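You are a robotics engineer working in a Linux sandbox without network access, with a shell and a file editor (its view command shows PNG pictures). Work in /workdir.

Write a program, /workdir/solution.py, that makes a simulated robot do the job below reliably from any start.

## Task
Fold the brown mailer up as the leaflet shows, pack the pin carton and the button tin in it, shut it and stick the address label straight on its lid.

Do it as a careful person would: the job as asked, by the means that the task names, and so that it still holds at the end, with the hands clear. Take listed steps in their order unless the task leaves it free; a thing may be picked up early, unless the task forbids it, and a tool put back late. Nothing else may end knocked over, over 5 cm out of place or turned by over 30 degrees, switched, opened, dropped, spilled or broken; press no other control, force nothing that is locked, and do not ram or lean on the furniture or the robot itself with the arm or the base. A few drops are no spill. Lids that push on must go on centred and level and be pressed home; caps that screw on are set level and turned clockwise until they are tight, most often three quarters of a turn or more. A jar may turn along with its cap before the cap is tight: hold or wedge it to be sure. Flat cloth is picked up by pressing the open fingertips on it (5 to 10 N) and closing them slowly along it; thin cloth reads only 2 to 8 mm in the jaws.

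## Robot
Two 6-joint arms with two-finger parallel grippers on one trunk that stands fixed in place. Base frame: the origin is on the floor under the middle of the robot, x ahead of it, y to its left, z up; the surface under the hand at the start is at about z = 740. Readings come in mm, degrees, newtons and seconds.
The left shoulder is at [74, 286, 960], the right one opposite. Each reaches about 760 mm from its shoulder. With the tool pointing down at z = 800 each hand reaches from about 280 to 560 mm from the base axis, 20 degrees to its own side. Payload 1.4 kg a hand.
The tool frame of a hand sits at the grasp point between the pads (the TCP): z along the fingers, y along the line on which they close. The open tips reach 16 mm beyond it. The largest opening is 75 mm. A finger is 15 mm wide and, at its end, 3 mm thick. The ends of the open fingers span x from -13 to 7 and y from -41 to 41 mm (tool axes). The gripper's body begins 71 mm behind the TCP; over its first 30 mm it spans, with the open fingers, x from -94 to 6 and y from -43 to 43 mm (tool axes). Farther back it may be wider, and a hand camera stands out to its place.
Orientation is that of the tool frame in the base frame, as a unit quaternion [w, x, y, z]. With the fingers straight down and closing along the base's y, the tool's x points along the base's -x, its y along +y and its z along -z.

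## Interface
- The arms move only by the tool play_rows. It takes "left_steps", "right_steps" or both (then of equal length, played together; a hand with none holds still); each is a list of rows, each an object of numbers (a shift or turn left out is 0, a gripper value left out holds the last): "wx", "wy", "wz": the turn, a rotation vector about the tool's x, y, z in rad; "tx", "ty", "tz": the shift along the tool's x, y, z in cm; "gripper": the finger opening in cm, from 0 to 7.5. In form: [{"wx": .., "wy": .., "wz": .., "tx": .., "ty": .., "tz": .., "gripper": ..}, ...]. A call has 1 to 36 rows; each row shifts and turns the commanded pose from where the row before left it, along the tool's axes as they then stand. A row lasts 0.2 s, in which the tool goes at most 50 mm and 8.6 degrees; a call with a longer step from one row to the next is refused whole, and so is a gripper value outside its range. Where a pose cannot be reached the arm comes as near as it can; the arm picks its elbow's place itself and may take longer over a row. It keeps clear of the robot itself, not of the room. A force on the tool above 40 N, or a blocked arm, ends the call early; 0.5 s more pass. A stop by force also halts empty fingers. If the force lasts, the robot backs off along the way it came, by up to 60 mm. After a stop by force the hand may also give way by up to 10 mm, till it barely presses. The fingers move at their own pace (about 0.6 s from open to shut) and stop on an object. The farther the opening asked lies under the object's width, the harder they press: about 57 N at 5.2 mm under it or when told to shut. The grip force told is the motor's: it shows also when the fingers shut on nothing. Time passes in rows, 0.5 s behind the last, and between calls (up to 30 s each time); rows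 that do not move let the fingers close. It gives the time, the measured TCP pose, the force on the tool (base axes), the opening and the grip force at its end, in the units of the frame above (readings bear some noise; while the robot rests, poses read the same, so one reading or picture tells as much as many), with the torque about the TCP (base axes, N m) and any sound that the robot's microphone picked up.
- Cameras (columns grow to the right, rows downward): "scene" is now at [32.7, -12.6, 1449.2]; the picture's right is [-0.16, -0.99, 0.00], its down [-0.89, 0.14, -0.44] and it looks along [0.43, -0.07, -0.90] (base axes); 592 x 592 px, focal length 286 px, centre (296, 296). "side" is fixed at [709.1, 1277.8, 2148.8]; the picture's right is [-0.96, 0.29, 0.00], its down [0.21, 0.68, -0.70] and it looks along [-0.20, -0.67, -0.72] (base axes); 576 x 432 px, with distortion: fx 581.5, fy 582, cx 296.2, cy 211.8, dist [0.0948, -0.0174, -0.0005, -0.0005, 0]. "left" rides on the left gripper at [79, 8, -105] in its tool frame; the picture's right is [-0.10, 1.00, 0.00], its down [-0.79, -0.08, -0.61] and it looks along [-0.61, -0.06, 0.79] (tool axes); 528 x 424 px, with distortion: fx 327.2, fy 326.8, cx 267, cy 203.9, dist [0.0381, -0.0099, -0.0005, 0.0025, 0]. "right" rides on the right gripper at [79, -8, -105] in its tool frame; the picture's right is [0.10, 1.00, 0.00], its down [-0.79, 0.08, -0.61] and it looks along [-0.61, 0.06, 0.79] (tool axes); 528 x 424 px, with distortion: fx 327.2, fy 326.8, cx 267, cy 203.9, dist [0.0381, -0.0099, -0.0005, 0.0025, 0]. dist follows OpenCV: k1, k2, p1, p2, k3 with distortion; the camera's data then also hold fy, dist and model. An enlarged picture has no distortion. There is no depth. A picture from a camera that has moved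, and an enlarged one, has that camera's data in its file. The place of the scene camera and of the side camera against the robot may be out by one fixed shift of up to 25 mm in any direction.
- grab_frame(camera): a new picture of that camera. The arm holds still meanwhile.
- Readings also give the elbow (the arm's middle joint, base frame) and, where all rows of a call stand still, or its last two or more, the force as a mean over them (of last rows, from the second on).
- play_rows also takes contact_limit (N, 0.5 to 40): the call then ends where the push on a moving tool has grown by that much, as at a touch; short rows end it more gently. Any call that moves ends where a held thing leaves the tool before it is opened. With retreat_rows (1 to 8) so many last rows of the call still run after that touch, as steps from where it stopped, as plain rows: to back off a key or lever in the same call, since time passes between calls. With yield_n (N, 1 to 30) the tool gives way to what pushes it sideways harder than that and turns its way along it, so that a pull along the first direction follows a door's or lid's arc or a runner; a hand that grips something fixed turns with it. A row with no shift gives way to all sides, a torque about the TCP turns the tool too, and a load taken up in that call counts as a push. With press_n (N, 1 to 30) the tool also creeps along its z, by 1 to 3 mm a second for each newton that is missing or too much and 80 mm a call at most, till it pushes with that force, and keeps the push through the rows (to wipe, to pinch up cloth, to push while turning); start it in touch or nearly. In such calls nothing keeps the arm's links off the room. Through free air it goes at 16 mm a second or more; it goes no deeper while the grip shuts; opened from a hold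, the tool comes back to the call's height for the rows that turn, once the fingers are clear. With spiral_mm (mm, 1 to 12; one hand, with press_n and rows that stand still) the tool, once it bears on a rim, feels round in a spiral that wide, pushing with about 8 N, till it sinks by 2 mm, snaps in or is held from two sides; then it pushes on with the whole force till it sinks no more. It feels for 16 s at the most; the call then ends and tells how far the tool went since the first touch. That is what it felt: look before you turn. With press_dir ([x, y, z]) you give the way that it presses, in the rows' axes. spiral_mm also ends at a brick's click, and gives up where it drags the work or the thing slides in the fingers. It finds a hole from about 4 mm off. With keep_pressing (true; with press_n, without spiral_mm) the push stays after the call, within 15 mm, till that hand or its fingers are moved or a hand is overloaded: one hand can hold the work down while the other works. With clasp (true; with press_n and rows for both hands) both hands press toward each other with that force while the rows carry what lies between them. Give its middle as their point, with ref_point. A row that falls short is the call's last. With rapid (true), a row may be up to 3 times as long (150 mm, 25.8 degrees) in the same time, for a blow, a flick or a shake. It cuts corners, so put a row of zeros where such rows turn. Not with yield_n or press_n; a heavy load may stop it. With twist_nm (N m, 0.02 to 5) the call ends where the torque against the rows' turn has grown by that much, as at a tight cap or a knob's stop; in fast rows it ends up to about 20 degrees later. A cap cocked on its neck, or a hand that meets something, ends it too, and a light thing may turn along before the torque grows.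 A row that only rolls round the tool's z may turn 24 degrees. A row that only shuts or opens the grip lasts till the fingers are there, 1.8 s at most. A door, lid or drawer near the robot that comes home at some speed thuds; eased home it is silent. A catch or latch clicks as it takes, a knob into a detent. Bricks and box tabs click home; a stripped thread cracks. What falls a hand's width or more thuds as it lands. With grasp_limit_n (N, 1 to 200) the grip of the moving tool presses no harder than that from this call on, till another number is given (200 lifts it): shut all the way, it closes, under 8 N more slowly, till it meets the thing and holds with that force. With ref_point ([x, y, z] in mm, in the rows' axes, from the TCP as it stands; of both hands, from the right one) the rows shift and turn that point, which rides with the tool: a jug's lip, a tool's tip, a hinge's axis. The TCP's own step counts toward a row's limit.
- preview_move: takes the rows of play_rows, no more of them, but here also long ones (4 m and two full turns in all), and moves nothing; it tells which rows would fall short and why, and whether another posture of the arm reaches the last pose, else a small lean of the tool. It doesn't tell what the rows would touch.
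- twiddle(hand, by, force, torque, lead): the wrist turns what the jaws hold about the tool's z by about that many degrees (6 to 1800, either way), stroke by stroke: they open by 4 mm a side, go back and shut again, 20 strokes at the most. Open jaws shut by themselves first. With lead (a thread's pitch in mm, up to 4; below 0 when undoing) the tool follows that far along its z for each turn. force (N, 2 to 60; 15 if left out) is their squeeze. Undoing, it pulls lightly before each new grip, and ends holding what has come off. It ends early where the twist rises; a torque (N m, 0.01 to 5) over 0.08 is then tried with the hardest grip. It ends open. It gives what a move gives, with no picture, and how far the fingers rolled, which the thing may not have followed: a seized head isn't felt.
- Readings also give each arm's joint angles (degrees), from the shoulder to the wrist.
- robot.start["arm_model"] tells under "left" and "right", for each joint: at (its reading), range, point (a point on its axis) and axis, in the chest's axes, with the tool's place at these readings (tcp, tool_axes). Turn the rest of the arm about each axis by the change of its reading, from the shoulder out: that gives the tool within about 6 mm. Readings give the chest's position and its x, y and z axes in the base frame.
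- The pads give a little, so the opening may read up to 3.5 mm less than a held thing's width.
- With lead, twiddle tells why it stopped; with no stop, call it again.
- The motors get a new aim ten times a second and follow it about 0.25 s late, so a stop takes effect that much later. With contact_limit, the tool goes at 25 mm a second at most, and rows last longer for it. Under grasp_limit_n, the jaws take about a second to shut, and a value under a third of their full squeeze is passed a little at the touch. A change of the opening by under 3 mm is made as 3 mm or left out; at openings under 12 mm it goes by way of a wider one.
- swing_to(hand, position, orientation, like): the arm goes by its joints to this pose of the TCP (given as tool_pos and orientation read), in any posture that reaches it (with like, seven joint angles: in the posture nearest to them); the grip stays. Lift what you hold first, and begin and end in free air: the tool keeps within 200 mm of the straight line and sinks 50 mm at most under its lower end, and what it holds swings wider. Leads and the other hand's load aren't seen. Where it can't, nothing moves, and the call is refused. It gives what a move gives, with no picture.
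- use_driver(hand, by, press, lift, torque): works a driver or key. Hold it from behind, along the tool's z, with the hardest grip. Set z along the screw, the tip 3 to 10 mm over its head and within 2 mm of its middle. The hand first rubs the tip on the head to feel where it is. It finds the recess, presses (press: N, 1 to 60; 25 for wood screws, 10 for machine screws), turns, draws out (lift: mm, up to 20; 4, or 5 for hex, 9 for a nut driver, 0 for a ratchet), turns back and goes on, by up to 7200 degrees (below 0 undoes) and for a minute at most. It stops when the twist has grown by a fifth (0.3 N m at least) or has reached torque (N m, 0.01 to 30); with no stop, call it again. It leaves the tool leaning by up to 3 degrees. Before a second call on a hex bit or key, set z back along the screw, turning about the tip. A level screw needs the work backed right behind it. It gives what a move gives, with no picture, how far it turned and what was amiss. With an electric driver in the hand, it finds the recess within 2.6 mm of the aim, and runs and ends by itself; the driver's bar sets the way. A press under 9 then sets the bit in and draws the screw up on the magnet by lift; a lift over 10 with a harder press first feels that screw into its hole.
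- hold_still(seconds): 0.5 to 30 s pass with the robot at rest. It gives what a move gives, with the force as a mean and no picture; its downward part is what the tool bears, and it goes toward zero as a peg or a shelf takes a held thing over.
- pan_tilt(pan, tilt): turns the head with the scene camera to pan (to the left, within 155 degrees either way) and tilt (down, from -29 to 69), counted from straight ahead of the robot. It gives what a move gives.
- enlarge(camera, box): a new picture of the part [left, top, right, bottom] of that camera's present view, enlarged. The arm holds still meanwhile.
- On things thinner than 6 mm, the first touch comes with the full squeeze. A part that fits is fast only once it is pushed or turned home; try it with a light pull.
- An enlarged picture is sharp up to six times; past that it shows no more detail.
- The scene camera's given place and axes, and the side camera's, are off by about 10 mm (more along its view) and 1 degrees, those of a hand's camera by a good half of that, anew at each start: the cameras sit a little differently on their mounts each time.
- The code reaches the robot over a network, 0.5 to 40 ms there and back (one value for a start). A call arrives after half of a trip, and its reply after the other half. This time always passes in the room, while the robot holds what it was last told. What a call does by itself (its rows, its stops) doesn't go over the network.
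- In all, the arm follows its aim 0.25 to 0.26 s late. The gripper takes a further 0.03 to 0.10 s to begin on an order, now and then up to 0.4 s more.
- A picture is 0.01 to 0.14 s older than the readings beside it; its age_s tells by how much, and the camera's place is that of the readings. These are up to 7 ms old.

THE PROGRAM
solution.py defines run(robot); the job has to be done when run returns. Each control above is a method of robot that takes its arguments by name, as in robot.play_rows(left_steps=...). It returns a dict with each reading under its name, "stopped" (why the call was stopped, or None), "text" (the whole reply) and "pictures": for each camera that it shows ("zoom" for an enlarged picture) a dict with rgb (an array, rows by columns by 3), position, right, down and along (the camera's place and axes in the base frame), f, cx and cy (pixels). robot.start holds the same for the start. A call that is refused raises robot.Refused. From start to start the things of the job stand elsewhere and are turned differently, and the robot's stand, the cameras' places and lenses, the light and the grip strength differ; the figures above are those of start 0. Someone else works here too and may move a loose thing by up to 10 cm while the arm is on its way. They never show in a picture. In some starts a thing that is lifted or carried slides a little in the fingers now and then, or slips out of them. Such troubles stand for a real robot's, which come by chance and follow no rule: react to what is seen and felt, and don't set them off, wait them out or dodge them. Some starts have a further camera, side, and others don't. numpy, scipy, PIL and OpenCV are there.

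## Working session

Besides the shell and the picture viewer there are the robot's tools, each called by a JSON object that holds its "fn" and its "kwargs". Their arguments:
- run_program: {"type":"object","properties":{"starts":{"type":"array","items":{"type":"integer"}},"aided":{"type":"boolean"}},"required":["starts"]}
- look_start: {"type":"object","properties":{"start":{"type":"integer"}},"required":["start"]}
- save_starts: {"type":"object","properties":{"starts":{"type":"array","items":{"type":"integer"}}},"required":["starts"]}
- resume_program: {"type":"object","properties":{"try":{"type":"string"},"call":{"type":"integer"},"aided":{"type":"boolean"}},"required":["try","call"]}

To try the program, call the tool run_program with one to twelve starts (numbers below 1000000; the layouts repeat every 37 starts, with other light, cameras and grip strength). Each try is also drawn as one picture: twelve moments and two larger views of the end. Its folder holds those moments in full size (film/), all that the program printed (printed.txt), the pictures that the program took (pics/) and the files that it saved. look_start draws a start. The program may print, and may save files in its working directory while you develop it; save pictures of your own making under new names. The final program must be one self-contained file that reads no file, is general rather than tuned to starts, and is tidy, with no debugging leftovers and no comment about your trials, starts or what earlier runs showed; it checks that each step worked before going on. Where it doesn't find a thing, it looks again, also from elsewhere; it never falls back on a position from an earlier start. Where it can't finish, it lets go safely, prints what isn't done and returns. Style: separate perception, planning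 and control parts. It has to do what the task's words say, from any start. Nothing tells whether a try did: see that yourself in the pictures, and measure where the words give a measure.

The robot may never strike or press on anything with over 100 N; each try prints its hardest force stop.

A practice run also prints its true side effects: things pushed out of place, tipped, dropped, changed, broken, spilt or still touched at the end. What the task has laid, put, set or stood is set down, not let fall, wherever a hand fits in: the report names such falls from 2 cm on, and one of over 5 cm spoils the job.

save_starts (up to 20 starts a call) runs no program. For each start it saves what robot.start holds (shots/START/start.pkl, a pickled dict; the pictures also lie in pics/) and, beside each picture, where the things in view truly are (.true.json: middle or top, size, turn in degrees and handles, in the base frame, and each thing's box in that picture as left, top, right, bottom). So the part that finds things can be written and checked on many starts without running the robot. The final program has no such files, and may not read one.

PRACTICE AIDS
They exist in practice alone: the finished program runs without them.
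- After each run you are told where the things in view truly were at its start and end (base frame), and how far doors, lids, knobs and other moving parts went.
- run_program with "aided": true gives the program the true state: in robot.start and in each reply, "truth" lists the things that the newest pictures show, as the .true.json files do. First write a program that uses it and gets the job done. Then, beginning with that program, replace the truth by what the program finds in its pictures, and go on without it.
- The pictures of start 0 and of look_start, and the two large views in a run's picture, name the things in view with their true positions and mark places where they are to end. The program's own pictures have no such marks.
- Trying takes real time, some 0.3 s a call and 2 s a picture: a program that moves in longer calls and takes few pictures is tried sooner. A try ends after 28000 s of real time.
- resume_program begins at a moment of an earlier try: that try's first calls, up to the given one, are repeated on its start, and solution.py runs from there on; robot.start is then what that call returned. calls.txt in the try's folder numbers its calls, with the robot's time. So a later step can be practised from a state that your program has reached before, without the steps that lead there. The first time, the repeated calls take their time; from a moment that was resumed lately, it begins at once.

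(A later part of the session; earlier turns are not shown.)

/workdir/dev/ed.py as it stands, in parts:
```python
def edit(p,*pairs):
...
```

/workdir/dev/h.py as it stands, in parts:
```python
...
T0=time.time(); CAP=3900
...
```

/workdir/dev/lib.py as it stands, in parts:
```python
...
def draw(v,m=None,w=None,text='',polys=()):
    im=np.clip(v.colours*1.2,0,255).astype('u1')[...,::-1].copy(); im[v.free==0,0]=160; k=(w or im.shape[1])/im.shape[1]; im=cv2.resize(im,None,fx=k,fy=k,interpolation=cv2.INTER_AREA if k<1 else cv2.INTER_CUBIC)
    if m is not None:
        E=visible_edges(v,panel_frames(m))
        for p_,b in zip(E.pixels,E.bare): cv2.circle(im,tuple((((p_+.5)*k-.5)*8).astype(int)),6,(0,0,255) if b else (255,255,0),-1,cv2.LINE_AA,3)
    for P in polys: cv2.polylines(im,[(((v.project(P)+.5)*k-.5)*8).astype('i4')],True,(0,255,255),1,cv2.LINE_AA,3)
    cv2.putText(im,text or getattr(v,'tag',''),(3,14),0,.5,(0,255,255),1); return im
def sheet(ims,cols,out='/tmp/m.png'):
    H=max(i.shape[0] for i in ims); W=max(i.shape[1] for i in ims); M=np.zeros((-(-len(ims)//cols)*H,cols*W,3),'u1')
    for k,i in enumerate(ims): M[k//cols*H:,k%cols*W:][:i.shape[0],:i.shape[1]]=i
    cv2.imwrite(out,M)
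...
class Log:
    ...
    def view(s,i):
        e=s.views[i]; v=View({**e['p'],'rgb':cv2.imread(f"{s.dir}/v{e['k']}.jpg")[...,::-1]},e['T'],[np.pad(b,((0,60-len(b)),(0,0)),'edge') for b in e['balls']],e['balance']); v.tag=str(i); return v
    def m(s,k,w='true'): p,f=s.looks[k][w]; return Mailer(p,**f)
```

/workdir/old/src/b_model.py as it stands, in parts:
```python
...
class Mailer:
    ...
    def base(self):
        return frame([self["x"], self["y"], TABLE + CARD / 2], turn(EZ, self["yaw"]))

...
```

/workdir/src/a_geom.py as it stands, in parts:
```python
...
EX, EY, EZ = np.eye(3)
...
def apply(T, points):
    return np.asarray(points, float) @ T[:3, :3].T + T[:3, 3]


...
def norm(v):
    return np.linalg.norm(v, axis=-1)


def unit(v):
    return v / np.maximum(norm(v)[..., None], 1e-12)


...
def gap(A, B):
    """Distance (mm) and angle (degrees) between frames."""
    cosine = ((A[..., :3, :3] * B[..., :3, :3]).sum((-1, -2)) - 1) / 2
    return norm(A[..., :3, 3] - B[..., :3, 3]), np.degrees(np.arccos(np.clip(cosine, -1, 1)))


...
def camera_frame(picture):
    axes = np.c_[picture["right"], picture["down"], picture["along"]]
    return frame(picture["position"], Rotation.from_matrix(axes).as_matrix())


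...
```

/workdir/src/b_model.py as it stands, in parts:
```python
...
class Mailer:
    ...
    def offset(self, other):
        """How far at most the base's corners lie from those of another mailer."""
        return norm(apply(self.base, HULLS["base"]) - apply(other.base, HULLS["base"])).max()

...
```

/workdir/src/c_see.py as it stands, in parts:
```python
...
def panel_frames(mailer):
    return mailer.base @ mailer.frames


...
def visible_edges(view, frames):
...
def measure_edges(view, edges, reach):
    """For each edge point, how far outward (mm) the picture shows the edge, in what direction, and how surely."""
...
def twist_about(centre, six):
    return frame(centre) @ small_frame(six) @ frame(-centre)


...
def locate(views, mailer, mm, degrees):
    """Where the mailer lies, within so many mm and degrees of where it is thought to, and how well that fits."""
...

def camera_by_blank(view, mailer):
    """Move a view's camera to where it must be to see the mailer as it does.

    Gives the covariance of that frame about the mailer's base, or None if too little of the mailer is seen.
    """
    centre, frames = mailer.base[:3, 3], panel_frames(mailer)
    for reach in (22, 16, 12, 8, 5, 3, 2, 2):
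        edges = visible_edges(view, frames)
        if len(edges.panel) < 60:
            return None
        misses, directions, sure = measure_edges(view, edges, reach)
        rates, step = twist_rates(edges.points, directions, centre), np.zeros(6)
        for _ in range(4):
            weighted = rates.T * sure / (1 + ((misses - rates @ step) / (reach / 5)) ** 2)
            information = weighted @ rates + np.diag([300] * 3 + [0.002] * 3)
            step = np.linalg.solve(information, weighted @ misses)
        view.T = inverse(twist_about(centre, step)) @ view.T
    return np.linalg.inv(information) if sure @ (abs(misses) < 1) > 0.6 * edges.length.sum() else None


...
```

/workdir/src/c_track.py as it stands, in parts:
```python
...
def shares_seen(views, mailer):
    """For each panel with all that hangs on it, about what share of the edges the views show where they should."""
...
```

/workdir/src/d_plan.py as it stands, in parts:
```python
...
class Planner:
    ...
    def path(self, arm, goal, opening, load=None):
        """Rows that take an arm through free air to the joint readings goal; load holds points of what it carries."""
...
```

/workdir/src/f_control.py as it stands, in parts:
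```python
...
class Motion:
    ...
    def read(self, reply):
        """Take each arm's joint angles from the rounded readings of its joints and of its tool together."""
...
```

```bash
cd /workdir && grep -n "address label err" runs/140_start37/trace.txt | head -3; n=$(grep -n "address label err" runs/140_start37/trace.txt | sed -n 2p | cut -d: -f1); sed -n "$n,+45p" runs/140_start37/trace.txt | cut -c1-150; ls runs/140_start37/ck* runs/140_start45/ck* | tr '\n' ' ' | sed 's#runs/140_start##g'
```

```text
3:    address label err [-0.2 -1.5] -1.2 at [ 281. -442.  815.]
654:    address label err [ 0.4 -2.6] -0.7 at [ 281. -442.  815.]
733:    address label err [ 0.3 -1.7] -0.4 at [ 281. -442.  815.]
    address label err [ 0.4 -2.6] -0.7 at [ 281. -442.  815.]
  slide to [410. -20. -80.]
  do l z=[ 0.4  0.  -0.9] at=[  0.   0. 132.] n=9 
875 t=2256 l tip=[4 1 116] e=[-1 1 -2] F=[-5 -6 -0] w=64 B=[403 -34 -95],0  
878 t=2262 l tip=[3 0 59] e=[20 14 9] F=[5 2 11] w=64 B=[414 -14 -91],0  
879 t=2265 l tip=[10 -3 114] e=[-2 -0 -3] F=[-0 0 -2] w=64 B=[414 -14 -91],0  
880 t=2270 l tip=[-162 -108 272] e=[0 -1 0] F=[2 4 2] w=75 B=[414 -14 -91],0  
881 t=2274 r tip=[181 -98 272] e=[1 1 -0] F=[-1 1 -0] w=75 B=[414 -14 -91],0  
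#885 t=2274 [414. -14. -91.] wL=103   
  slide to [410. -20. -80.]
  do l z=[ 0.4  0.  -0.9] at=[  0.   0. 132.] n=8 
886 t=2286 l tip=[4 2 118] e=[-2 1 1] F=[-5 -6 -0] w=64 B=[414 -14 -91],0  
889 t=2291 l tip=[12 -1 60] e=[-3 19 6] F=[-1 5 11] w=64 B=[414 -14 -91],0  
890 t=2294 l tip=[10 -2 115] e=[-3 1 -3] F=[-0 0 -3] w=64 B=[414 -14 -91],0  
891 t=2299 l tip=[-161 -108 272] e=[1 -1 -1] F=[2 3 2] w=75 B=[414 -14 -91],0  
#895 t=2299  wL=103   
  slide to [410. -20. -80.]
  do l z=[ 0.4  0.  -0.9] at=[  0.   0. 132.] n=8 
896 t=2310 l tip=[5 2 118] e=[-0 1 1] F=[-3 -2 0] w=64 B=[414 -14 -91],0  
899 t=2314 l tip=[12 -1 61] e=[-4 20 6] F=[-2 5 9] w=64 B=[414 -14 -91],0  
900 t=2318 l tip=[9 -2 114] e=[-3 1 -3] F=[-0 1 -3] w=64 B=[414 -14 -91],0  
901 t=2323 l tip=[-162 -107 271] e=[-0 -0 -1] F=[1 1 0] w=75 B=[414 -14 -91],0  
#905 t=2323  wL=103   
  slide to [410. -20. -80.]
  do l z=[ 0.4  0.  -0.9] at=[  0.   0. 132.] n=8 
906 t=2333 l tip=[6 0 119] e=[0 0 1] F=[-4 -5 -1] w=64 B=[414 -14 -91],0  
909 t=2338 l tip=[13 -1 61] e=[-2 20 7] F=[-1 5 8] w=64 B=[414 -14 -91],0  
910 t=2341 l tip=[10 -3 114] e=[-2 0 -3] F=[0 0 -4] w=64 B=[414 -14 -91],0  
911 t=2346 l tip=[-163 -107 272] e=[-0 -1 -0] F=[2 2 1] w=75 B=[414 -14 -91],0  
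#915 t=2346  wL=103   
  slide to [410. -20. -80.]
  do l z=[ 0.4  0.  -0.9] at=[  0.   0. 132.] n=8 
916 t=2357 l tip=[6 2 118] e=[-0 2 1] F=[-4 -5 -1] w=64 B=[414 -14 -91],0  
919 t=2362 l tip=[13 -2 61] e=[-2 19 7] F=[-1 5 8] w=64 B=[414 -14 -91],0  
920 t=2365 l tip=[11 -2 116] e=[-1 1 -2] F=[1 1 -3] w=64 B=[414 -14 -91],0  
921 t=2370 l tip=[-162 -107 271] e=[-0 -0 -1] F=[2 3 1] w=75 B=[414 -14 -91],0  
#925 t=2370  wL=103   
  slide to [410. -20. -80.]
  do l z=[ 0.4  0.  -0.9] at=[  0.   0. 132.] n=8 
926 t=2381 l tip=[5 1 119] e=[-1 1 2] F=[-4 -6 1] w=64 B=[414 -14 -91],0  
929 t=2386 l tip=[13 -1 61] e=[-1 17 7] F=[-5 -2 5] w=64 B=[412 -16 -91],0  
930 t=2389 l tip=[9 -1 115] e=[-1 -0 -3] F=[1 1 -3] w=64 B=[412 -16 -91],0  
931 t=2394 l tip=[-164 -105 271] e=[-0 -1 -1] F=[1 3 1] w=75 B=[412 -16 -91],0  
#935 t=2394 [412. -16. -91.] wL=103   
  slide to [410. -20. -80.]
  do l z=[ 0.4  0.  -0.9] at=[  0.   0. 132.] n=8 
37/ck1008.txt 37/ck1018.txt 37/ck1028.txt 37/ck1038.txt 37/ck1048.txt 37/ck1058.txt 37/ck1068.txt 37/ck1078.txt 37/ck1088.txt 37/ck110.txt 37/ck128.txt 37/ck147.txt 37/ck168.txt 37/ck190.txt 37/ck211.txt 37/ck233.txt 37/ck254.txt 37/ck275.txt 37/ck293.txt 37/ck312.txt 37/ck326.txt 37/ck341.txt 37/ck359.txt 37/ck378.txt 37/ck396.txt 37/ck412.txt 37/ck431.txt 37/ck450.txt 37/ck469.txt 37/ck486.txt 37/ck511.txt 37/ck525.txt 37/ck541.txt 37/ck559.txt 37/ck591.txt 37/ck618.txt 37/ck62.txt 37/ck654.txt 37/ck735.txt 37/ck759.txt 37/ck785.txt 37/ck807.txt 37/ck839.txt 37/ck85.txt 37/ck868.txt 37/ck885.txt 37/ck895.txt 37/ck905.txt 37/ck915.txt 37/ck925.txt 37/ck935.txt 37/ck945.txt 37/ck955.txt 37/ck965.txt 37/ck975.txt 37/ck981.txt 37/ck998.txt 45/ck115.txt 45/ck134.txt 45/ck155.txt 45/ck176.txt 45/ck194.txt 45/ck213.txt 45/ck230.txt 45/ck245.txt 45/ck263.txt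 45/ck280.txt 45/ck298.txt 45/ck316.txt 45/ck335.txt 45/ck350.txt 45/ck366.txt 45/ck380.txt 45/ck398.txt 45/ck417.txt 45/ck433.txt 45/ck457.txt 45/ck477.txt 45/ck508.txt 45/ck523.txt 45/ck549.txt 45/ck586.txt 45/ck62.txt 45/ck683.txt 45/ck707.txt 45/ck733.txt 45/ck748.txt 45/ck772.txt 45/ck798.txt 45/ck815.txt 45/ck84.txt 45/ck848.txt 45/ck875.txt 45/ck887.txt 
```

```bash
cd /workdir && for s in 38 53; do echo == $s; grep -vE '^[0-9]+ t=|^  do ' runs/140_start$s/trace.txt | cut -c1-130 | grep -v "fit "; done
```

```text
== 38
cal [478.8   5.   78.5] [483.  -1.  78.] 137
    address label err [ 2.3 -2. ] 0.2 at [ 574. -229.  815.]
    pin carton err [-1.7 -1. ] -0.0 at [502. 320. 748.]
    button tin err [-0.1  1.1] 0.5 at [375. 326. 748.]
#83 t=176     
  slide to [350.   0. -80.]
   ! 92 ['stopped in row 21 (left hand): the force on the tool passed its limit at 45 N (the readings are from after the stop); th
#108 t=233 [447. -35.  55.]    [0.96, 0.97]
  slide to [350. -20. -80.]
   ! 117 ['stopped in row 21 (left hand): the force on the tool passed its limit at 43 N (the readings are from after the stop); t
#133 t=291 [413. -65.  34.]    [0.97, 0.97]
  slide to [350. -20. -80.]
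   ! 143 ['stopped in row 17 (left hand): the force on the tool passed its limit at 48 N (the readings are from after the stop); t
#165 t=386 [315. -54. -39.]    [0.3, 0.89, 0.81]
  slide to [350. -20. -80.]
#183 t=440 [340. -29. -73.]    
  slide to [410.  20. -90.]
#201 t=485 [398.   8. -86.]    
#219 t=542 [405.   9. -85.]    
#240 t=595 [397.   7. -84.]    
#261 t=656 [402.   8. -84.]    
   ! 269 ['stopped in row 11 (left hand): the held thing left the tool; the commanded pose is now the measured one']
#280 t=716  back=20   
#299 t=778 [407.   9. -80.] back=35   
#320 t=837  front=6   
#341 t=894  front=21   
#359 t=948  front=36   
   ! 369 ['stopped in row 9 (left hand): the force on the tool passed its limit at 43 N (the readings are from after the stop); th
#395 t=1055 [504.  10. -97.] front=52 back=31 rear=21 TILT  [0.42, 0.61, 0.65, 0.92]
#406 t=1085     
  slide to [430.  40. -80.]
#424 t=1130 [447.  30. -86.] back=30   
  slide to [390.   0. -90.]
#442 t=1175 [406.  12. -89.]    
#458 t=1215 [397.  14. -89.] front=80   
  slide to [350. -20. -70.]
#475 t=1257 [356. -20. -70.]    
#494 t=1313  back=51   
#510 t=1372  back=90 beR=-22 beL=-22   
  slide to [350.  20. -90.]
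#526 t=1414 [353.  22. -89.] front=80   
#545 t=1472  back=77 beR=87   
  slide to [430.   0. -90.]
#563 t=1516 [430.   1. -89.] beR=87   
#581 t=1570  front=73 beR=87 feR=86   
  slide to [390.   0. -90.]
#597 t=1604 [393.   2. -89.] front=80 beR=87   
#615 t=1654  front=80 beR=87 feR=86 beL=50   
#631 t=1707  front=80 back=75 beR=87 feR=86 beL=88   
#650 t=1763  front=74 beR=87 feR=86 beL=88 feL=87   
#673 t=1815  front=80 beR=87 oL=46 beL=88   
#693 t=1867  front=80 back=89 beR=87 feL=87   
   glance 277 moved 0 true 6 left 6
   ! 712 ['heard: click, click']
#725 t=1945 [382.   1. -89.] front=90 oL=90 tL=82 iL=97   
#749 t=2000 [382.   4. -88.] oR=46   
   glance 293 moved 5 true 5 left 2
   ! 769 ['heard: click, click']
#783 t=2084  oR=90 tR=82 iR=97 feR=90   
    button tin err [-0.2  2.3] 0.6 at [375. 326. 748.]
    button tin err [-2.2  0.8] 0.6 at [385. -33. 751.]
    pin carton err [-0.8 -1.2] -0.1 at [502. 320. 748.]
    pin carton err [-1.5 -0.7] -0.4 at [382.  35. 751.]
#864 t=2268 [375.   6. -89.] wR=28   
#889 t=2326 [374.   9. -88.] wR=102   
#913 t=2381 [368.   3. -89.] tuck=23 wR=102   
#937 t=2438  tuck=68 wR=102   
#969 t=2511  wL=102   
   ! 985 ['stopped in row 12 (right hand): the held thing left the tool; the commanded pose is now the measured one']
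#998 t=2584  lid=91 tuck=88 tL=90 iL=90  ERR tL=-8 iL=8 
    address label err [ 2.5 -3.1] -0.1 at [ 575. -229.  815.]
== 53
cal [380.1  70.9 115.3] [389.  70. 115.] 137
    address label err [ 1.3 -2.9] -0.5 at [ 274. -242.  815.]
    pin carton err [0.3 2.6] 0.2 at [313. 528. 748.]
    button tin err [1.7 0. ] 0.3 at [269. 412. 748.]
#101 t=229     [0.72, 0.76]
  slide to [330.  80. 260.]
#126 t=312 [464.  95. 148.]    [0.86, 0.88]
  slide to [330.  80. 260.]
#145 t=373 [ 336.  107. -122.]    
  slide to [370. 100. 280.]
#163 t=432 [371. 108. -87.]    
  slide to [370. 100. 280.]
#181 t=481 [370. 101. -81.]    
#196 t=518     
#218 t=592 [366. 104. -82.] back=31   
#239 t=650  front=17   
#258 t=707  front=32   
#279 t=758  front=53   
#294 t=801 [359. 105. -83.] front=80   
  slide to [370. 100. 250.]
#312 t=850 [ 368.  103. -110.]    
#353 t=990  back=52  ERR wR=-8 [0.73, 0.73, 0.75, 0.73, 0.73]
#372 t=1061  front=68 back=93 beR=-32 beL=-32   [0.78]
#397 t=1136  beR=50   [0.75, 0.77]
  slide to [450.  20. 270.]
#412 t=1179 [453.  22. -89.] front=80   [0.77]
#440 t=1271  front=80 back=84 beR=84   [0.74, 0.72, 0.77]
  slide to [450.  60. 270.]
#468 t=1348 [449.  57. -90.] front=80 beR=84  ERR  P[  2.2  -2.  359.9] [0.74, 0.72, 0.75]
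#508 t=1474  front=79 beR=84 feR=48   [0.74, 0.73, 0.75, 0.72, 0.74]
#551 t=1609  front=74 beR=84 feR=82   [0.72, 0.71, 0.74, 0.71, 0.71]
  slide to [430.  40. 280.]
#581 t=1695 [434.  43. -80.] front=80 beR=84   [0.74, 0.74, 0.81]
#612 t=1793  front=80 beL=50   [0.74, 0.73, 0.78]
#643 t=1887  front=80 back=78 beL=88   [0.73, 0.72, 0.76]
#672 t=1978  front=75 beR=84 beL=88 feL=84   [0.71, 0.73, 0.76]
#709 t=2076  oL=44 beL=88   [0.73, 0.73, 0.76]
#729 t=2132  front=80 back=90 beR=84 beL=88   [0.77]
   ! 747 ['heard: click, click']
#772 t=2244  front=88 oL=90 tL=82 iL=98 beL=90 feL=90   [0.75, 0.7, 0.76]
  slide to [430. -40. 280.]
#789 t=2282 [431. -39. -79.]    [0.77]
#816 t=2340  oR=44 feR=84   [0.78]
  slide to [490.  60. 280.]
#842 t=2405 [487.  58. -80.]    [0.75, 0.73, 0.76]
  slide to [490. 100. 280.]
#859 t=2441 [489.  98. -80.]    [0.75]
   ! 880 ['heard: click, click']
#918 t=2587 [487. 100. -80.] oR=90 tR=82 iR=97 beR=90 feR=90   [0.73, 0.73, 0.74, 0.72, 0.73]
    button tin err [0.4 1.4] 0.4 at [269. 412. 748.]
   ! 924 ['stopped in row 17 (left hand): the force on the tool passed its limit at 42 N (the readings are from after the stop); t
    button tin err [0.8 1.5] 0.0 at [272. 409. 748.]
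   ! 931 ['stopped in row 13 (left hand): the force on the tool passed its limit at 45 N (the readings are from after the stop); t
    button tin err [1.4 1. ] -0.3 at [273. 408. 748.]
    button tin err [ 2.3 -0.4] -0.9 at [432. 411. 748.]
    button tin err [-0.8 -0.8] 0.2 at [490.  65. 751.]
    pin carton err [-1.   2.1] -0.1 at [313. 528. 748.]
    pin carton err [-0.6 -0.4] -0.0 at [481. 130. 751.]
  slide to [430.   0. 270.]
#1000 t=2790 [433.   4. -89.]    
```

```bash
cd /workdir && cat dev/tr.sh; dev/tr.sh 140_start38 84 94 | cut -c1-220; dev/tr.sh 140_start38 364 372 | cut -c1-200;  dev/tr.sh 140_start53 920 940 | cut -c1-200; sed -n '1,/^class Eyes/p' src/f_control.py
```

```text
#!/bin/bash
awk -v a=$2 -v b=$3 '{n=$1+0; if(n>0)c=n} c>=a && c<=b' /workdir/runs/$1/trace.txt | grep -v '^[0-9]* t=[0-9]* B=[^a-z]*$' | cut -c1-190
84 t=190 l tip=[122 186 67] e=[-1 0 -0] F=[-1 -0 3] w=0 B=[479 5 78],0  
87 t=194 l tip=[101 169 4] e=[-11 -16 13] F=[6 5 26] w=0 B=[481 3 78],0  
88 t=199 r tip=[36 -58 73] e=[-1 -0 2] F=[-7 6 1] w=0 B=[481 3 78],0  
91 t=204 r tip=[49 -75 2] e=[10 -18 20] F=[-4 4 14] w=0 B=[481 3 78],0  
   ! 92 ['stopped in row 21 (left hand): the force on the tool passed its limit at 45 N (the readings are from after the stop); the comman
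92 t=208 l tip=[160 147 4] e=[-26 73 5] F=[0 1 4] w=0 r tip=[26 -67 4] e=[121 -65 24] F=[-5 3 5] w=0 B=[446 -35 55],0  stopped in row 21 (left hand): the force on the tool passed its limit a
94 t=212 l tip=[174 187 66] e=[1 1 -4] F=[-0 -2 -4] w=0 B=[447 -35 55],0  
366 t=962 l tip=[-63 -78 1] e=[-0 -0 2] F=[-3 -1 10] w=59 B=[405 10 -80],0  
367 t=967 l tip=[-66 -72 -2] e=[-6 7 10] F=[1 0 25] w=40 B=[403 9 -80],0 front=49 
368 t=970 l tip=[-64 -64 9] e=[-16 -22 21] F=[-2 -4 19] w=38 B=[403 9 -80],0 front=79 
   ! 369 ['stopped in row 9 (left hand): the force on the tool passed its limit at 43 N (the readings are from after the stop); the command
369 t=972 l tip=[-63 -62 15] e=[-13 -30 38] F=[1 0 8] w=38 B=[408 8 -78],0 front=92 stopped in row 9 (left hand): the force on the tool passed its limit at 43 N (the readings are from after 
370 t=973 l tip=[-63 -68 19] e=[3 -3 4] F=[-13 -12 16] w=53 B=[412 7 -77],0 front=72 back=34 
371 t=976 l tip=[-5 -29 32] e=[52 92 -48] F=[-1 -2 1] w=54 B=[489 7 -92],1 front=88 back=31 LB=[234 92 74],35,0 
372 t=981 l tip=[-156 -156 287] e=[-3 -1 -6] F=[1 2 2] w=75 B=[504 10 -97],21 front=52 
921 t=2603 l tip=[-351 -156 68] e=[1 -2 -0] F=[-0 4 -0] w=24 B=[487 100 -80],0  
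   fit button tin 402 d [0.1 1.  0. ] [0.  0.  1.1] q=0.82 err [0.4 2.5 0.5] 1.5 tilt 0
923 t=2606 l tip=[-352 -155 26] e=[0 -1 -0] F=[0 -1 2] w=24 B=[487 100 -80],0  
   ! 924 ['stopped in row 17 (left hand): the force on the tool passed its limit at 42 N (the readings are from after the stop); the comman
924 t=2609 l tip=[-350 -156 21] e=[-29 -152 7] F=[1 1 15] w=24 B=[487 100 -80],0  stopped in row 17 (left hand): the force on the tool passed its limit at 42 N (the readings are from after t
925 t=2611 l tip=[-354 -161 23] e=[-4 -5 2] F=[0 -3 21] w=39 B=[487 100 -80],0  
926 t=2613 l tip=[-326 -160 94] e=[1 1 -3] F=[-1 0 -4] w=40 B=[487 100 -80],0  
927 t=2618 l tip=[-374 -161 100] e=[1 1 -4] F=[2 -2 1] w=74 B=[487 100 -80],0  
   fit button tin 403 d [0.9 0.5 0. ] [ 0.   0.  -0.1] q=0.83 err [0.8 1.5 0.5] 0.0 tilt 0
    button tin err [0.8 1.5] 0.0 at [272. 409. 748.]
  do l z=[-0.3  0.3 -0.9] at=[-342. -161.   83.] n=8 
929 t=2622 l tip=[-347 -150 68] e=[1 1 -0] F=[-2 4 -1] w=24 B=[487 100 -80],0  
930 t=2624 l tip=[-348 -152 26] e=[1 -0 -1] F=[1 -1 2] w=24 B=[487 100 -80],0  
   ! 931 ['stopped in row 13 (left hand): the force on the tool passed its limit at 45 N (the readings are from after the stop); the comman
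931 t=2627 l tip=[-347 -155 20] e=[-30 -154 5] F=[2 -2 22] w=24 B=[487 100 -80],0  stopped in row 13 (left hand): the force on the tool passed its limit at 45 N (the readings are from after 
932 t=2629 l tip=[-351 -160 21] e=[-3 -5 1] F=[0 -6 26] w=39 B=[487 100 -80],0  
933 t=2631 l tip=[-325 -168 92] e=[1 -1 -3] F=[-1 -0 -3] w=40 B=[487 100 -80],0  
934 t=2636 l tip=[-370 -158 100] e=[1 0 -4] F=[3 -2 -0] w=75 B=[487 100 -80],0  
   fit button tin 404 d [0.5 0.3 0. ] [0.  0.  0.1] q=0.83 err [1.4 1.  0.5] -0.3 tilt 0
    button tin err [1.4 1. ] -0.3 at [273. 408. 748.]
  do l z=[-0.1  0.1 -1. ] at=[-344. -156.   82.] n=8 
936 t=2640 l tip=[-346 -150 65] e=[1 -0 -1] F=[-1 3 -1] w=24 B=[487 100 -80],0  
937 t=2642 l tip=[-347 -150 25] e=[-0 -0 0] F=[0 0 1] w=24 B=[487 100 -80],0  
938 t=2649 l tip=[-319 6 18] e=[-0 -0 4] F=[-0 5 9] w=24 B=[487 100 -80],0  
939 t=2652 l tip=[-318 7 66] e=[0 -1 -0] F=[-1 0 -3] w=24 B=[487 100 -80],0  
940 t=2656 l tip=[-340 6 104] e=[1 0 0] F=[2 -3 1] w=75 B=[487 100 -80],0  
   fit button tin 405 d [0.8 0.2 0. ] [ 0.   0.  -0.1] q=0.85 err [ 2.3 -0.4  0.5] -0.9 tilt 0
    button tin err [ 2.3 -0.4] -0.9 at [432. 411. 748.]
  do l z=[ 0.1  0.5 -0.9] at=[-317.   -9.   80.] n=5 


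# =========================================================================== control: moving the arms

def eased(lengths):
    """Where, counted in steps of these lengths, a move is after each row if it starts, slows down and ends softly."""
    paces = np.maximum(lengths, 3)
    for i in reversed(range(len(paces) - 1)):
        paces[i] = min(paces[i], paces[i + 1] + 5)
    times = np.r_[0, np.cumsum(np.maximum(lengths / paces, 1))]
    speeds = np.r_[0.2, 0.55, np.ones(int(np.ceil(times[-1])) - 1), 0.6, 0.28, 0.08]
    return np.interp(np.cumsum(speeds) / speeds.sum(), times / times[-1], range(len(times)))


class Motion:
    """Plays joint paths as rows, allowing for the joints' friction, and keeps the arms' state up to date."""

    DRAG = np.radians([0.05, 0.18, 0.15, 0.48, 0.52, 0.5])

    def __init__(self, robot):
        self.robot = robot
        self.arms = [Arm(robot.start, hand) for hand in HANDS]
        self.command = {hand: tool_frame(robot.start, hand) for hand in HANDS}
        self.asked = {arm.hand: arm.opening for arm in self.arms}
        self.lead = {hand: np.zeros(6) for hand in HANDS}
        self.reply = robot.start
        self.clicks = 0  # calls in which the microphone has picked up a click

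    def read(self, reply):
        """Take each arm's joint angles from the rounded readings of its joints and of its tool together."""
        self.reply = reply
        self.clicks += bool(re.search("heard:.*click", reply["text"]))
        for arm in self.arms:
            rough, told = np.radians(reply[arm.hand + "_joint angles"])[JOINTS], tool_frame(reply, arm.hand)
            T, points, axes = linkage(rough, arm.side)
            J = np.vstack([np.cross(axes, T[:3, 3] - points).T / 80, axes.T, np.eye(6)])
            miss = np.r_[(told[:3, 3] - T[:3, 3]) / 80, rotvec(told[:3, :3] @ T[:3, :3].T), np.zeros(6)]
            q = rough + np.linalg.lstsq(J, miss, rcond=None)[0]
            arm.way = np.clip(arm.way + (q - arm.q) / np.radians(0.2), -1, 1)
            arm.q, arm.opening = q, reply[arm.hand + "_gripper_width"]

    def rebase(self, *arms):
        """After a stop the robot's commands lie where the tools are."""
        for arm in arms:
            self.command[arm.hand], self.lead[arm.hand] = tool_frame(self.reply, arm.hand), np.zeros(6)
            self.asked[arm.hand], arm.aim = None, arm.q.copy()

    def trim(self, arm, share):
        """Put a share of a free arm's miss down to the robot's command lying elsewhere than thought."""
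        told, aimed = linkage(np.array([arm.q, arm.aim]), arm.side)[0]
        command, twist = self.command[arm.hand], rotvec(told @ inverse(aimed))
        self.command[arm.hand] = frame(command[:3, 3] + share * (told - aimed)[:3, 3],
                                       rot(share * twist / 2) @ command[:3, :3])

    def row(self, arm, q, opening):
        hand, limit = arm.hand, np.radians(0.3)
        self.lead[hand] = np.clip(self.lead[hand] + 2 * (q - arm.aim), -self.DRAG, self.DRAG)
        goal = linkage(np.clip(q + self.lead[hand], LOW + limit, HIGH - limit), arm.side)[0]
        far, angle = gap(self.command[hand], goal)
        goal = blend(self.command[hand], goal, 1 / max(1, far / 49, angle / 8.4))
        step = inverse(self.command[hand]) @ goal
        self.command[hand], arm.aim = goal, np.array(q)
        row = dict(zip(("wx", "wy", "wz", "tx", "ty", "tz"), map(float, np.r_[rotvec(step), step[:3, 3] / 10])))
        if opening is not None and opening != self.asked[hand]:
            self.asked[hand] = opening
            row["gripper"] = float(np.clip(opening / 10, 0, 7.5))
        return row

    def play(self, tracks, carrying=False, **options):
        """Play for one or both arms a track of (joint readings, opening); False if the robot stopped early.

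        Card that gives way between the fingers ends a call as a lost load does, so the tracks are then taken up again.
        """
        done, count = 0, max(map(len, tracks.values()))
        while done < count:
            size = int(np.ceil((count - done) / np.ceil((count - done) / 36)))
            rows = {arm.hand + "_steps": [self.row(arm, *row) for row in track[done:done + size]] for arm, track in tracks.items()}
            self.read(self.robot.play_rows(**rows, **options))
            text = self.reply["text"]
            if self.reply["stopped"]:
                held = {arm: [(arm.aim, None)] * 2 for arm in self.arms if arm not in tracks}
                emptied = re.search(r"row (\d+).*held thing left", text)
                self.rebase(*self.arms)
                if carrying or not (emptied and held and any(self.play(held, carrying=True) for _ in range(3))):
                    return False
                size = int(emptied[1])
            elif "now the measured" in text or "out of reach" in text:
                self.rebase(*tracks)
                return False
            done += size
        return True

    def glide(self, arm, rows, openings, wait=0, **options):
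        """Play rows of joint readings with a soft start and end; the fingers move by 4 mm or more at a time."""
        opening = arm.opening if self.asked[arm.hand] is None else self.asked[arm.hand]
        table = np.vstack([np.r_[arm.aim, opening], np.c_[rows, np.broadcast_to(openings, len(rows))]])
        poses, track, last = linkage(table[:, :6], arm.side)[0], [], table[-1, -1]
        marks = eased(gap(poses[:-1], poses[1:])[0])
        for *q, wanted in np.transpose([np.interp(marks, range(len(table)), column) for column in table.T]):
            if abs(wanted - opening) >= 4 or abs(wanted - last) < 0.01:
                opening = last if abs(wanted - last) < 4 else wanted
            track.append((q, opening))
        return self.play({arm: track + track[-1:] * round(wait / 0.2)}, **options)

    def settle(self, arm, within=0.9):
        """Correct the command of an arm until its tool is where it was sent; False if something is in its way."""
        last = np.inf
        for _ in range(3):
            far, angle = gap(arm.aimed, arm.pose)
            if far < within and angle < 0.8:
                break
            if far > max(5, 0.7 * last):
                return False
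            last = far
            self.trim(arm, 0.9)
            self.lead[arm.hand] = np.clip(self.lead[arm.hand] + (arm.aim - arm.q) / 2, -self.DRAG, self.DRAG)
            self.play({arm: [(arm.aim, None)] * 2})
        return True

    def loaded(self, arm, step, base):
        """The pose to aim at for the tool to stay at a step's pose and to exert its force there."""
        pose = base @ step.pose
        if step.force is None:
            return pose
        q = arm.reach(pose)[0]
        return arm.pose_at(q + arm.GIVE * (arm.levers(q, step.foot) @ base[:3, :3] @ step.force))

    def follow(self, arm, steps, base):
        """Take a hand through steps that are given against base; False if the robot stopped early."""
        poses, openings = [arm.aimed], [arm.opening if self.asked[arm.hand] is None else self.asked[arm.hand]]
        for step, following in zip(steps, steps[1:] + [None]):
            if arm.reach(base @ step.pose)[1] < -3:
                raise Trouble(f"the {arm.hand} arm cannot reach")
            part = between(poses[-1], self.loaded(arm, step, base), step.pace, 6)
            poses += list(part)
            openings += list(np.linspace(openings[-1], step.opening, len(part) + 1)[1:])
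            if following and following.squeeze == step.squeeze and not (step.wait or step.exact):
                continue
            if not self.glide(arm, arm.reach(np.array(poses[1:]))[0], openings[1:], step.wait, grasp_limit_n=step.squeeze):
                return False
            if step.exact and not self.settle(arm):
                return False
            poses, openings = poses[-1:], openings[-1:]
        return True

    def follow_together(self, courses, base):
        """Take both hands through their steps, keeping time with each other."""
        poses = {arm: [arm.aimed] for arm in courses}
        for steps in zip(*courses.values()):
            goals = {arm: self.loaded(arm, step, base) for arm, step in zip(courses, steps)}
            count = max(len(between(poses[arm][-1], goal, steps[0].pace, 6)) for arm, goal in goals.items())
            for arm, goal in goals.items():
                poses[arm] += list(blend(poses[arm][-1], goal, np.arange(1, count + 1) / count))
        return self.play({arm: [(q, None) for q in arm.reach(np.array(each))[0]] for arm, each in poses.items()})


# =========================================================================== control: taking pictures

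class Eyes:
```

```bash
cd /workdir && cat src/c_track.py; cat > /tmp/a.py <<'E'
exec(open('dev/lib.py').read())
L=Log('140_start53')
k=20; lk=L.looks[k]; ims=[]
for i in lk['views'][:4]:
    v=L.view(i); ims.append(draw(v,L.m(k,'est'),400,f'{i}'))
sheet(ims,4)
E
python3 /tmp/a.py
```

```text
# =========================================================================== perception: following the mailer's shape

def evidence_at(view, pixels, outward, bare):
    """From 0 to 1, how clearly a view shows edges that face outward at some pixels."""
    way = np.rint(bearing(outward) / 22.5).astype(int)
    u, v = np.moveaxis(np.clip((pixels + 0.5) / 2, 0, np.subtract(view.evidence.shape[1::-1], 1)).astype(int), -1, 0)
    return view.evidence[v, u, np.where(bare, way % 16, 16 + way % 8)]


def edge_scores(view, edges):
    """How much each edge point speaks for a shape, or against it."""
    return edges.length * (evidence_at(view, edges.pixels, edges.outward, edges.bare) - np.where(edges.bare, 0.55, 0.4))


def support(views, mailer):
    frames = panel_frames(mailer)
    return sum(edge_scores(view, visible_edges(view, frames)).sum() for view in views)


def shares_seen(views, mailer):
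    """For each panel with all that hangs on it, about what share of the edges the views show where they should."""
    sums = 0
    for view in views:
        edges = visible_edges(view, panel_frames(mailer))
        shown = evidence_at(view, edges.pixels, edges.outward, edges.bare)
        sums += [shown * edges.length, edges.length] @ BLANK.hanging[edges.panel]
    return dict(zip(PANELS, sums[0] / (sums[1] + 2)))


def place_by_edges(views, mailer, mm=20, degrees=8):
    """The place near by at which the edges of the mailer, without its tall back, fit best, and their score."""
    places = places_around(mailer.place, mm, degrees, 11, 9)
    moves, scores = level_frame(places, TABLE + CARD / 2) @ inverse(mailer.base), 0
    for view in views:
        edges = visible_edges(view, panel_frames(mailer))
        low = ~among(hanging_on("back"))[edges.panel]
        pixels = view.project(edges.points[low] @ moves[:, :3, :3].transpose(0, 2, 1) + moves[:, None, :3, 3])
        scores += view.pick(view.free, pixels) * (evidence_at(view, pixels, edges.outward[low], edges.bare[low]) - 0.3) @ (
            edges.length[low] * np.where(edges.bare[low], 1, 0.5))
    return scores.max(), mailer.but(places[scores.argmax()])


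def fit_shape(views, mailer, spreads, reaches):
    """Adjust place and folds, and slightly the views' cameras, to the edges; spreads tells how unsure each fold is."""
    count, centre = 3 + len(PANELS), mailer.base[:3, 3]
    firmness = np.r_[30, 30, 10, [spreads.get(name, 1e-3) for name in PANELS],
                     np.tile([0.005] * 3 + [1.5] * 3, len(views))] ** -2.0
    moved = np.zeros(len(firmness))
    for reach in reaches:
        frames, rows = panel_frames(mailer), []
        hinges = mailer.base @ np.array([mailer.crease(name) if parent else np.eye(4) for name, (parent, *_) in PANELS.items()])
        for index, view in enumerate(views):
            edges = visible_edges(view, frames)
            misses, directions, sure = measure_edges(view, edges, reach)
            twists = twist_rates(edges.points, directions, centre)
            folds = twists @ np.c_[hinges[:, :3, 0], np.cross(hinges[:, :3, 3] - centre, hinges[:, :3, 0])].T
            rows.append(np.c_[misses, sure * (edges.bare | (reach < 5)), twists[:, 3:5], np.radians(twists[:, 2]),
                              np.radians(folds) * BLANK.hanging[edges.panel], np.kron(np.eye(len(views))[index], twists)])
        rows, step = np.vstack(rows), 0 * moved
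        misses, sure, rates = rows[:, 0], rows[:, 1], rows[:, 2:]
        for _ in range(4):
            weighted = rates.T * 0.4 * sure / (1 + ((misses - rates @ step) / (reach / 4)) ** 2)
            step = np.linalg.solve(weighted @ rates + np.diag(firmness), weighted @ misses - firmness * moved)
        moved += step
        mailer = mailer.but(mailer.place + step[:3], **{name: mailer[name] + more for name, more in zip(PANELS, step[3:])})
        for view, six in zip(views, step[count:].reshape(-1, 6)):
            view.T = inverse(twist_about(centre, six)) @ view.T
    return mailer


def alternatives(mailer, last, name):
    """Other folds that a panel may have, with those of the panels next to it where they go together."""
    letter = name[-1]
    if name == "back":
        tipped = [dict(back=angle, rear=angle, lid=0) for angle in range(6, 40, 2) if last["back"] < 45]
        return [dict(back=angle, rear=0, lid=0) for angle in np.arange(0, 100, 1.5)] + tipped
    if name.startswith("outer"):
        curls = {(shape["top" + letter], shape["inner" + letter]) for shape in (mailer, last) if not shape.side_is_home(letter)}
        curls |= {(45, 20), (45, 45), (45, 65)} if max(mailer[name], last[name]) > 70 else set()
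        return [dict(zip(side_panels(letter), (angle, *curl))) for angle in range(0, 92, 2) for curl in curls] + [side_at_home(letter)]
    if name.startswith("inner"):
        tops = {(curl, min(share * curl, 82)) for curl in range(0, 184, 5) for share in (0.35, 0.8)}
        return [{"top" + letter: top, name: curl - top} for curl, top in tops]
    if name == "lid":
        tucked = [dict(lid=angle, tuck=min(106, 88 + 0.7 * (92 - angle))) for angle in range(62, 94, 2) if last["tuck"] > 40]
        return [dict(lid=angle, tuck=min(last["tuck"], 85)) for angle in range(-4, 94, 2)] + tucked
    angles = range(0, 104, 3) if name == "front" else range(-45 if "ear" in name else -15, 121, 5)
    return [{name: angle} for angle in angles]


def relocate(views, *shapes):
    """The first of some shapes, at the place within about a hand's length of its own at which the views show the mailer."""
    guesses = [shapes[0]] + [locate(views, shape, 120, 0)[0] for shape in shapes]
    return shapes[0].but(max((place_by_edges(views, guess) for guess in guesses), key=lambda each: each[0])[1].place)


def displaced(views, mailer):
    """The mailer at another place if the views clearly show that it has been moved, else as it is."""
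    before = support(views, mailer)
    moved = fit_shape(views, relocate(views, mailer), {}, (4, 3))
    clear = support(views, moved) > before + 40 and shares_seen(views, moved)["base"] > 0.62
    return moved if clear and moved.offset(mailer) > 4 else mailer


def track(views, last, expected):
    """The mailer as the views show it, given how it was at the last look and should be now, and the share of it that is seen."""
    def likelihood(shape):
        angles = np.array([[each[name] for name in PANELS] for each in (shape, last, expected)])
        return support(views, shape) - np.minimum(abs(angles[0] - np.median(angles, 0)) / 4, 4).sum()

    def locked():
        sides = [side_at_home(letter) for letter in "LR" if expected.side_is_home(letter) and mailer["outer" + letter] > 80]
        return {name: angle for side in sides for name, angle in side.items()}

    tilts = {0} | {shape["back"] for shape in (expected, last) if 10 < shape["back"] < 45}
    guesses = [relocate(views, *(shape.but(rear=tilt, back=tilt or shape["back"]) for shape in (expected, last))) for tilt in tilts]
    mailer = max(guesses, key=likelihood).but(**{name: 0 for name in PANELS if abs(expected[name]) < 4})
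    worked = [name for name in PANELS if abs(last[name] - expected[name]) > 8]
    for reaches in ((4, 3), (3, 2, 2)):
        for name in (name for name in PANELS if name[:3] not in ("bas", "top")):
            hidden = name in locked() and not name.startswith("outer")
            if not hidden and (name in worked or shares_seen(views, mailer)[name] < 0.8):
                mailer = max([mailer] + [mailer.but(**folds) for folds in alternatives(mailer, last, name)], key=likelihood)
        spreads = {name: 1 if mailer[name] == 0 else 5 for name in PANELS if name != "base" and name not in locked()}
        mailer, worked = fit_shape(views, mailer.but(**locked()), spreads, reaches), []
    return mailer, shares_seen(views, mailer)["base"]


# =========================================================================== perception: things under and in the hand

def likeness(view, name):
    """For each pixel, from -1 to 1, how much it looks like a thing rather than like its surroundings."""
    own = looks_like(view, name)[1]
    if name in ITEMS:
        return np.where(own, 1, 0.3 - 1.3 * np.maximum(view.table, view.card))
    return 2.0 * cv2.morphologyEx(own.astype(np.uint8), cv2.MORPH_CLOSE, np.ones((7, 7))) - 1


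def row_sums(view, image):
    return np.cumsum(np.pad((image * view.free)[1:-1, 1:-1], 1), 1, float)


def sum_within(view, sums, corners):
    """Sum of an image, given by its row_sums, over what a convex solid covers of a view; it is taken round the outline."""
    hull = cv2.convexHull(view.project(corners).astype(np.float32))[:, 0]
    steps = (np.roll(hull, -1, 0) - hull) / 40
    pixels = hull + (np.arange(40)[:, None, None] + 0.5) * steps - [0.5, 0]
    return (map_coordinates(sums, pixels.T[::-1], order=1, mode="nearest").T * steps[:, 1]).sum()


def fit_thing(views, name, T, spreads):
    """The frame near T at which the views show a thing, and the share of its outline that it fills there.

    spreads tells how unsure T is: degrees about its axes, then mm along them.
    """
    outline, half = rectangle(*ITEMS.get(name, LABEL)), (name in ITEMS) * ITEM_HEIGHT / 2 * EZ
    corners, spreads = np.vstack([outline - half, outline + half]), np.r_[np.radians(spreads[:3]), spreads[3:]]
    freedoms = np.diag(spreads)[spreads > 0]
    likenesses, areas = [row_sums(view, likeness(view, name)) for view in views], [row_sums(view, 1) for view in views]

    def total(images, values):
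        points = apply(T @ small_frame(values @ freedoms), corners)
        return sum(sum_within(view, sums, points) * (view.depth(T[:3, 3]) / view.f) ** 2 for view, sums in zip(views, images))

    values = np.zeros(len(freedoms))
    for size in (1, -0.3):
        simplex = values + size * np.eye(len(values) + 1)[:, 1:]
        values = minimize(lambda each: 12 * each @ each - total(likenesses, each), values, method="Nelder-Mead",
                          options=dict(initial_simplex=simplex, xatol=0.01, fatol=0.5)).x
    return T @ small_frame(values @ freedoms), (1 + total(likenesses, values) / (total(areas, values) + 100)) / 2
```

View /tmp/m.png

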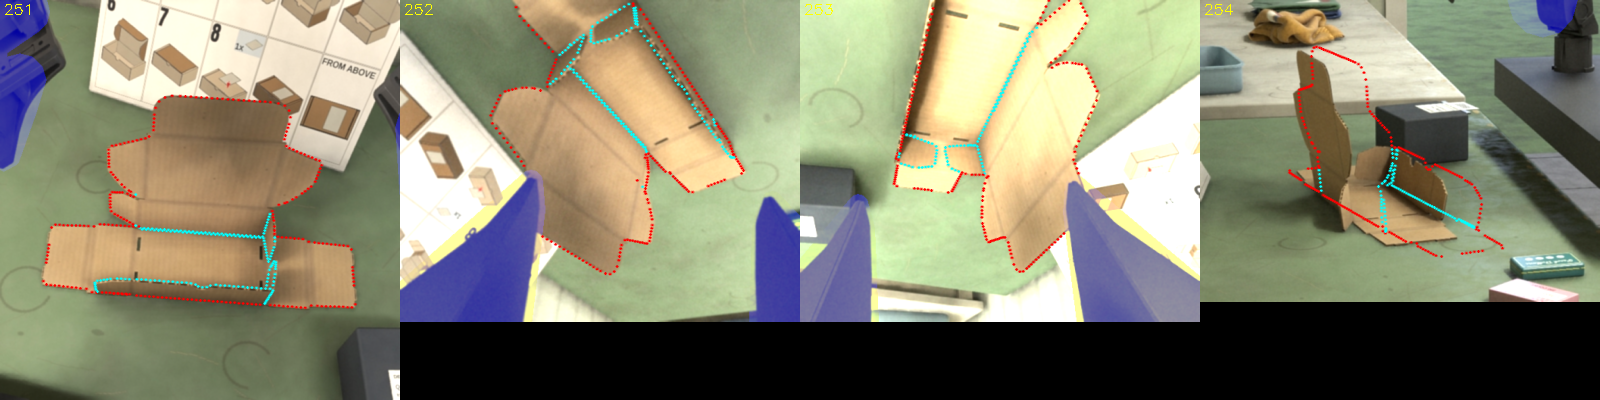

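```bash
cd /workdir && cat dev/ed.py; cat > /tmp/e.py <<'E'
exec(open('dev/ed.py').read())
edit('c_see',('''def camera_by_blank(view, mailer):''','''def aim_at_blank(view, mailer, mm):
    """Turn a view's camera so that the mailer, which it seems to show up to so many mm off, comes to its place."""
    eye, middle = view.T[:3, 3], 60 * EY
    for within in (mm, 30):
        seen, known = (unit(apply(each.base, middle) - eye) for each in (locate([view], mailer, within, 0)[0], mailer))
        view.T = twist_about(eye, np.r_[np.cross(seen, known), 0, 0, 0]) @ view.T


def camera_by_blank(view, mailer):'''))
E
python3 /tmp/e.py; cat > /tmp/a.py <<'E'
exec(open('dev/lib.py').read())
import os
runs={}
for d in sorted(glob.glob('runs/1[1-4]*_start*/log.pkl')):
    r=d.split('/')[1]
    if os.path.exists(f'runs/{r}/v30.jpg') and open(f'runs/{r}/trace.txt').read(3)=='cal': runs[int(r.split('start')[1])]=r
for n in sorted(runs)[int(sys.argv[1])::2]:
    L=Log(runs[n]+'/')
    if not L.looks: continue
    m=L.m(0,'true'); out=f'{n:3d}'
    idx=[i for i in range(26,34) if norm(np.array(L.views[i]['p']['position'])-[300,0,1000])>500 and (abs(L.views[i]['p']['position'][1])>900 or L.views[i]['p']['position'][2]>1400)][-2:]
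    for i in idx:
        v=L.view(i); T0=camera_frame(L.views[i]['p']); old=v.T; v.T=T0.copy()
        l,sh=locate([v],m,220,0); aim_at_blank(v,m,220); T1=v.T; sp=camera_by_blank(v,m)
        E=visible_edges(v,panel_frames(m)); mi,_,su=measure_edges(v,E,2)
        el=np.degrees(np.arcsin(unit(T0[:3,3]-m.base[:3,3])[2]))
        out+=f" | el {el:2.0f} d {norm(T0[:3,3]-m.base[:3,3]):4.0f} off {l.offset(m):3.0f} {sh:.2f} fit {su@(abs(mi)<1)/E.length.sum():.2f} seen {shares_seen([v],m)['base']:.2f} mv {np.round(gap(T0,v.T),1)} old {np.round(gap(T0,old),1)}"
    print(out)
E
(python3 /tmp/a.py 0 > /tmp/o0 & python3 /tmp/a.py 1 > /tmp/o1; wait); sort -n /tmp/o0 /tmp/o1 | sed 's/  */ /g'
```

```text
def edit(p,*pairs):
    import glob
    p=p if '/' in p else glob.glob('/workdir/src/'+p+'*')[0]
    s=open(p).read()
    for x in pairs:
        if len(x)==2:
            assert x[0] in s,(p,x[0]); s=s.replace(*x)
        else:
            a=s.index(x[0]); b=s.index(x[1],a) if x[1] else len(s); s=s[:a]+x[2]+s[b:]
    open(p,'w').write(s)Traceback (most recent call last):
  File "/tmp/a.py", line 8, in <module>
    L=Log(runs[n]+'/')
  File "<string>", line 111, in __init__
NotADirectoryError: [Errno 20] Not a directory: '/workdir/runs/124_start1/v113.jpg/log.pkl'
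Traceback (most recent call last):
  File "/tmp/a.py", line 8, in <module>
    L=Log(runs[n]+'/')
  File "<string>", line 111, in __init__
NotADirectoryError: [Errno 20] Not a directory: '/workdir/runs/121_start0/v113.jpg/log.pkl'
```

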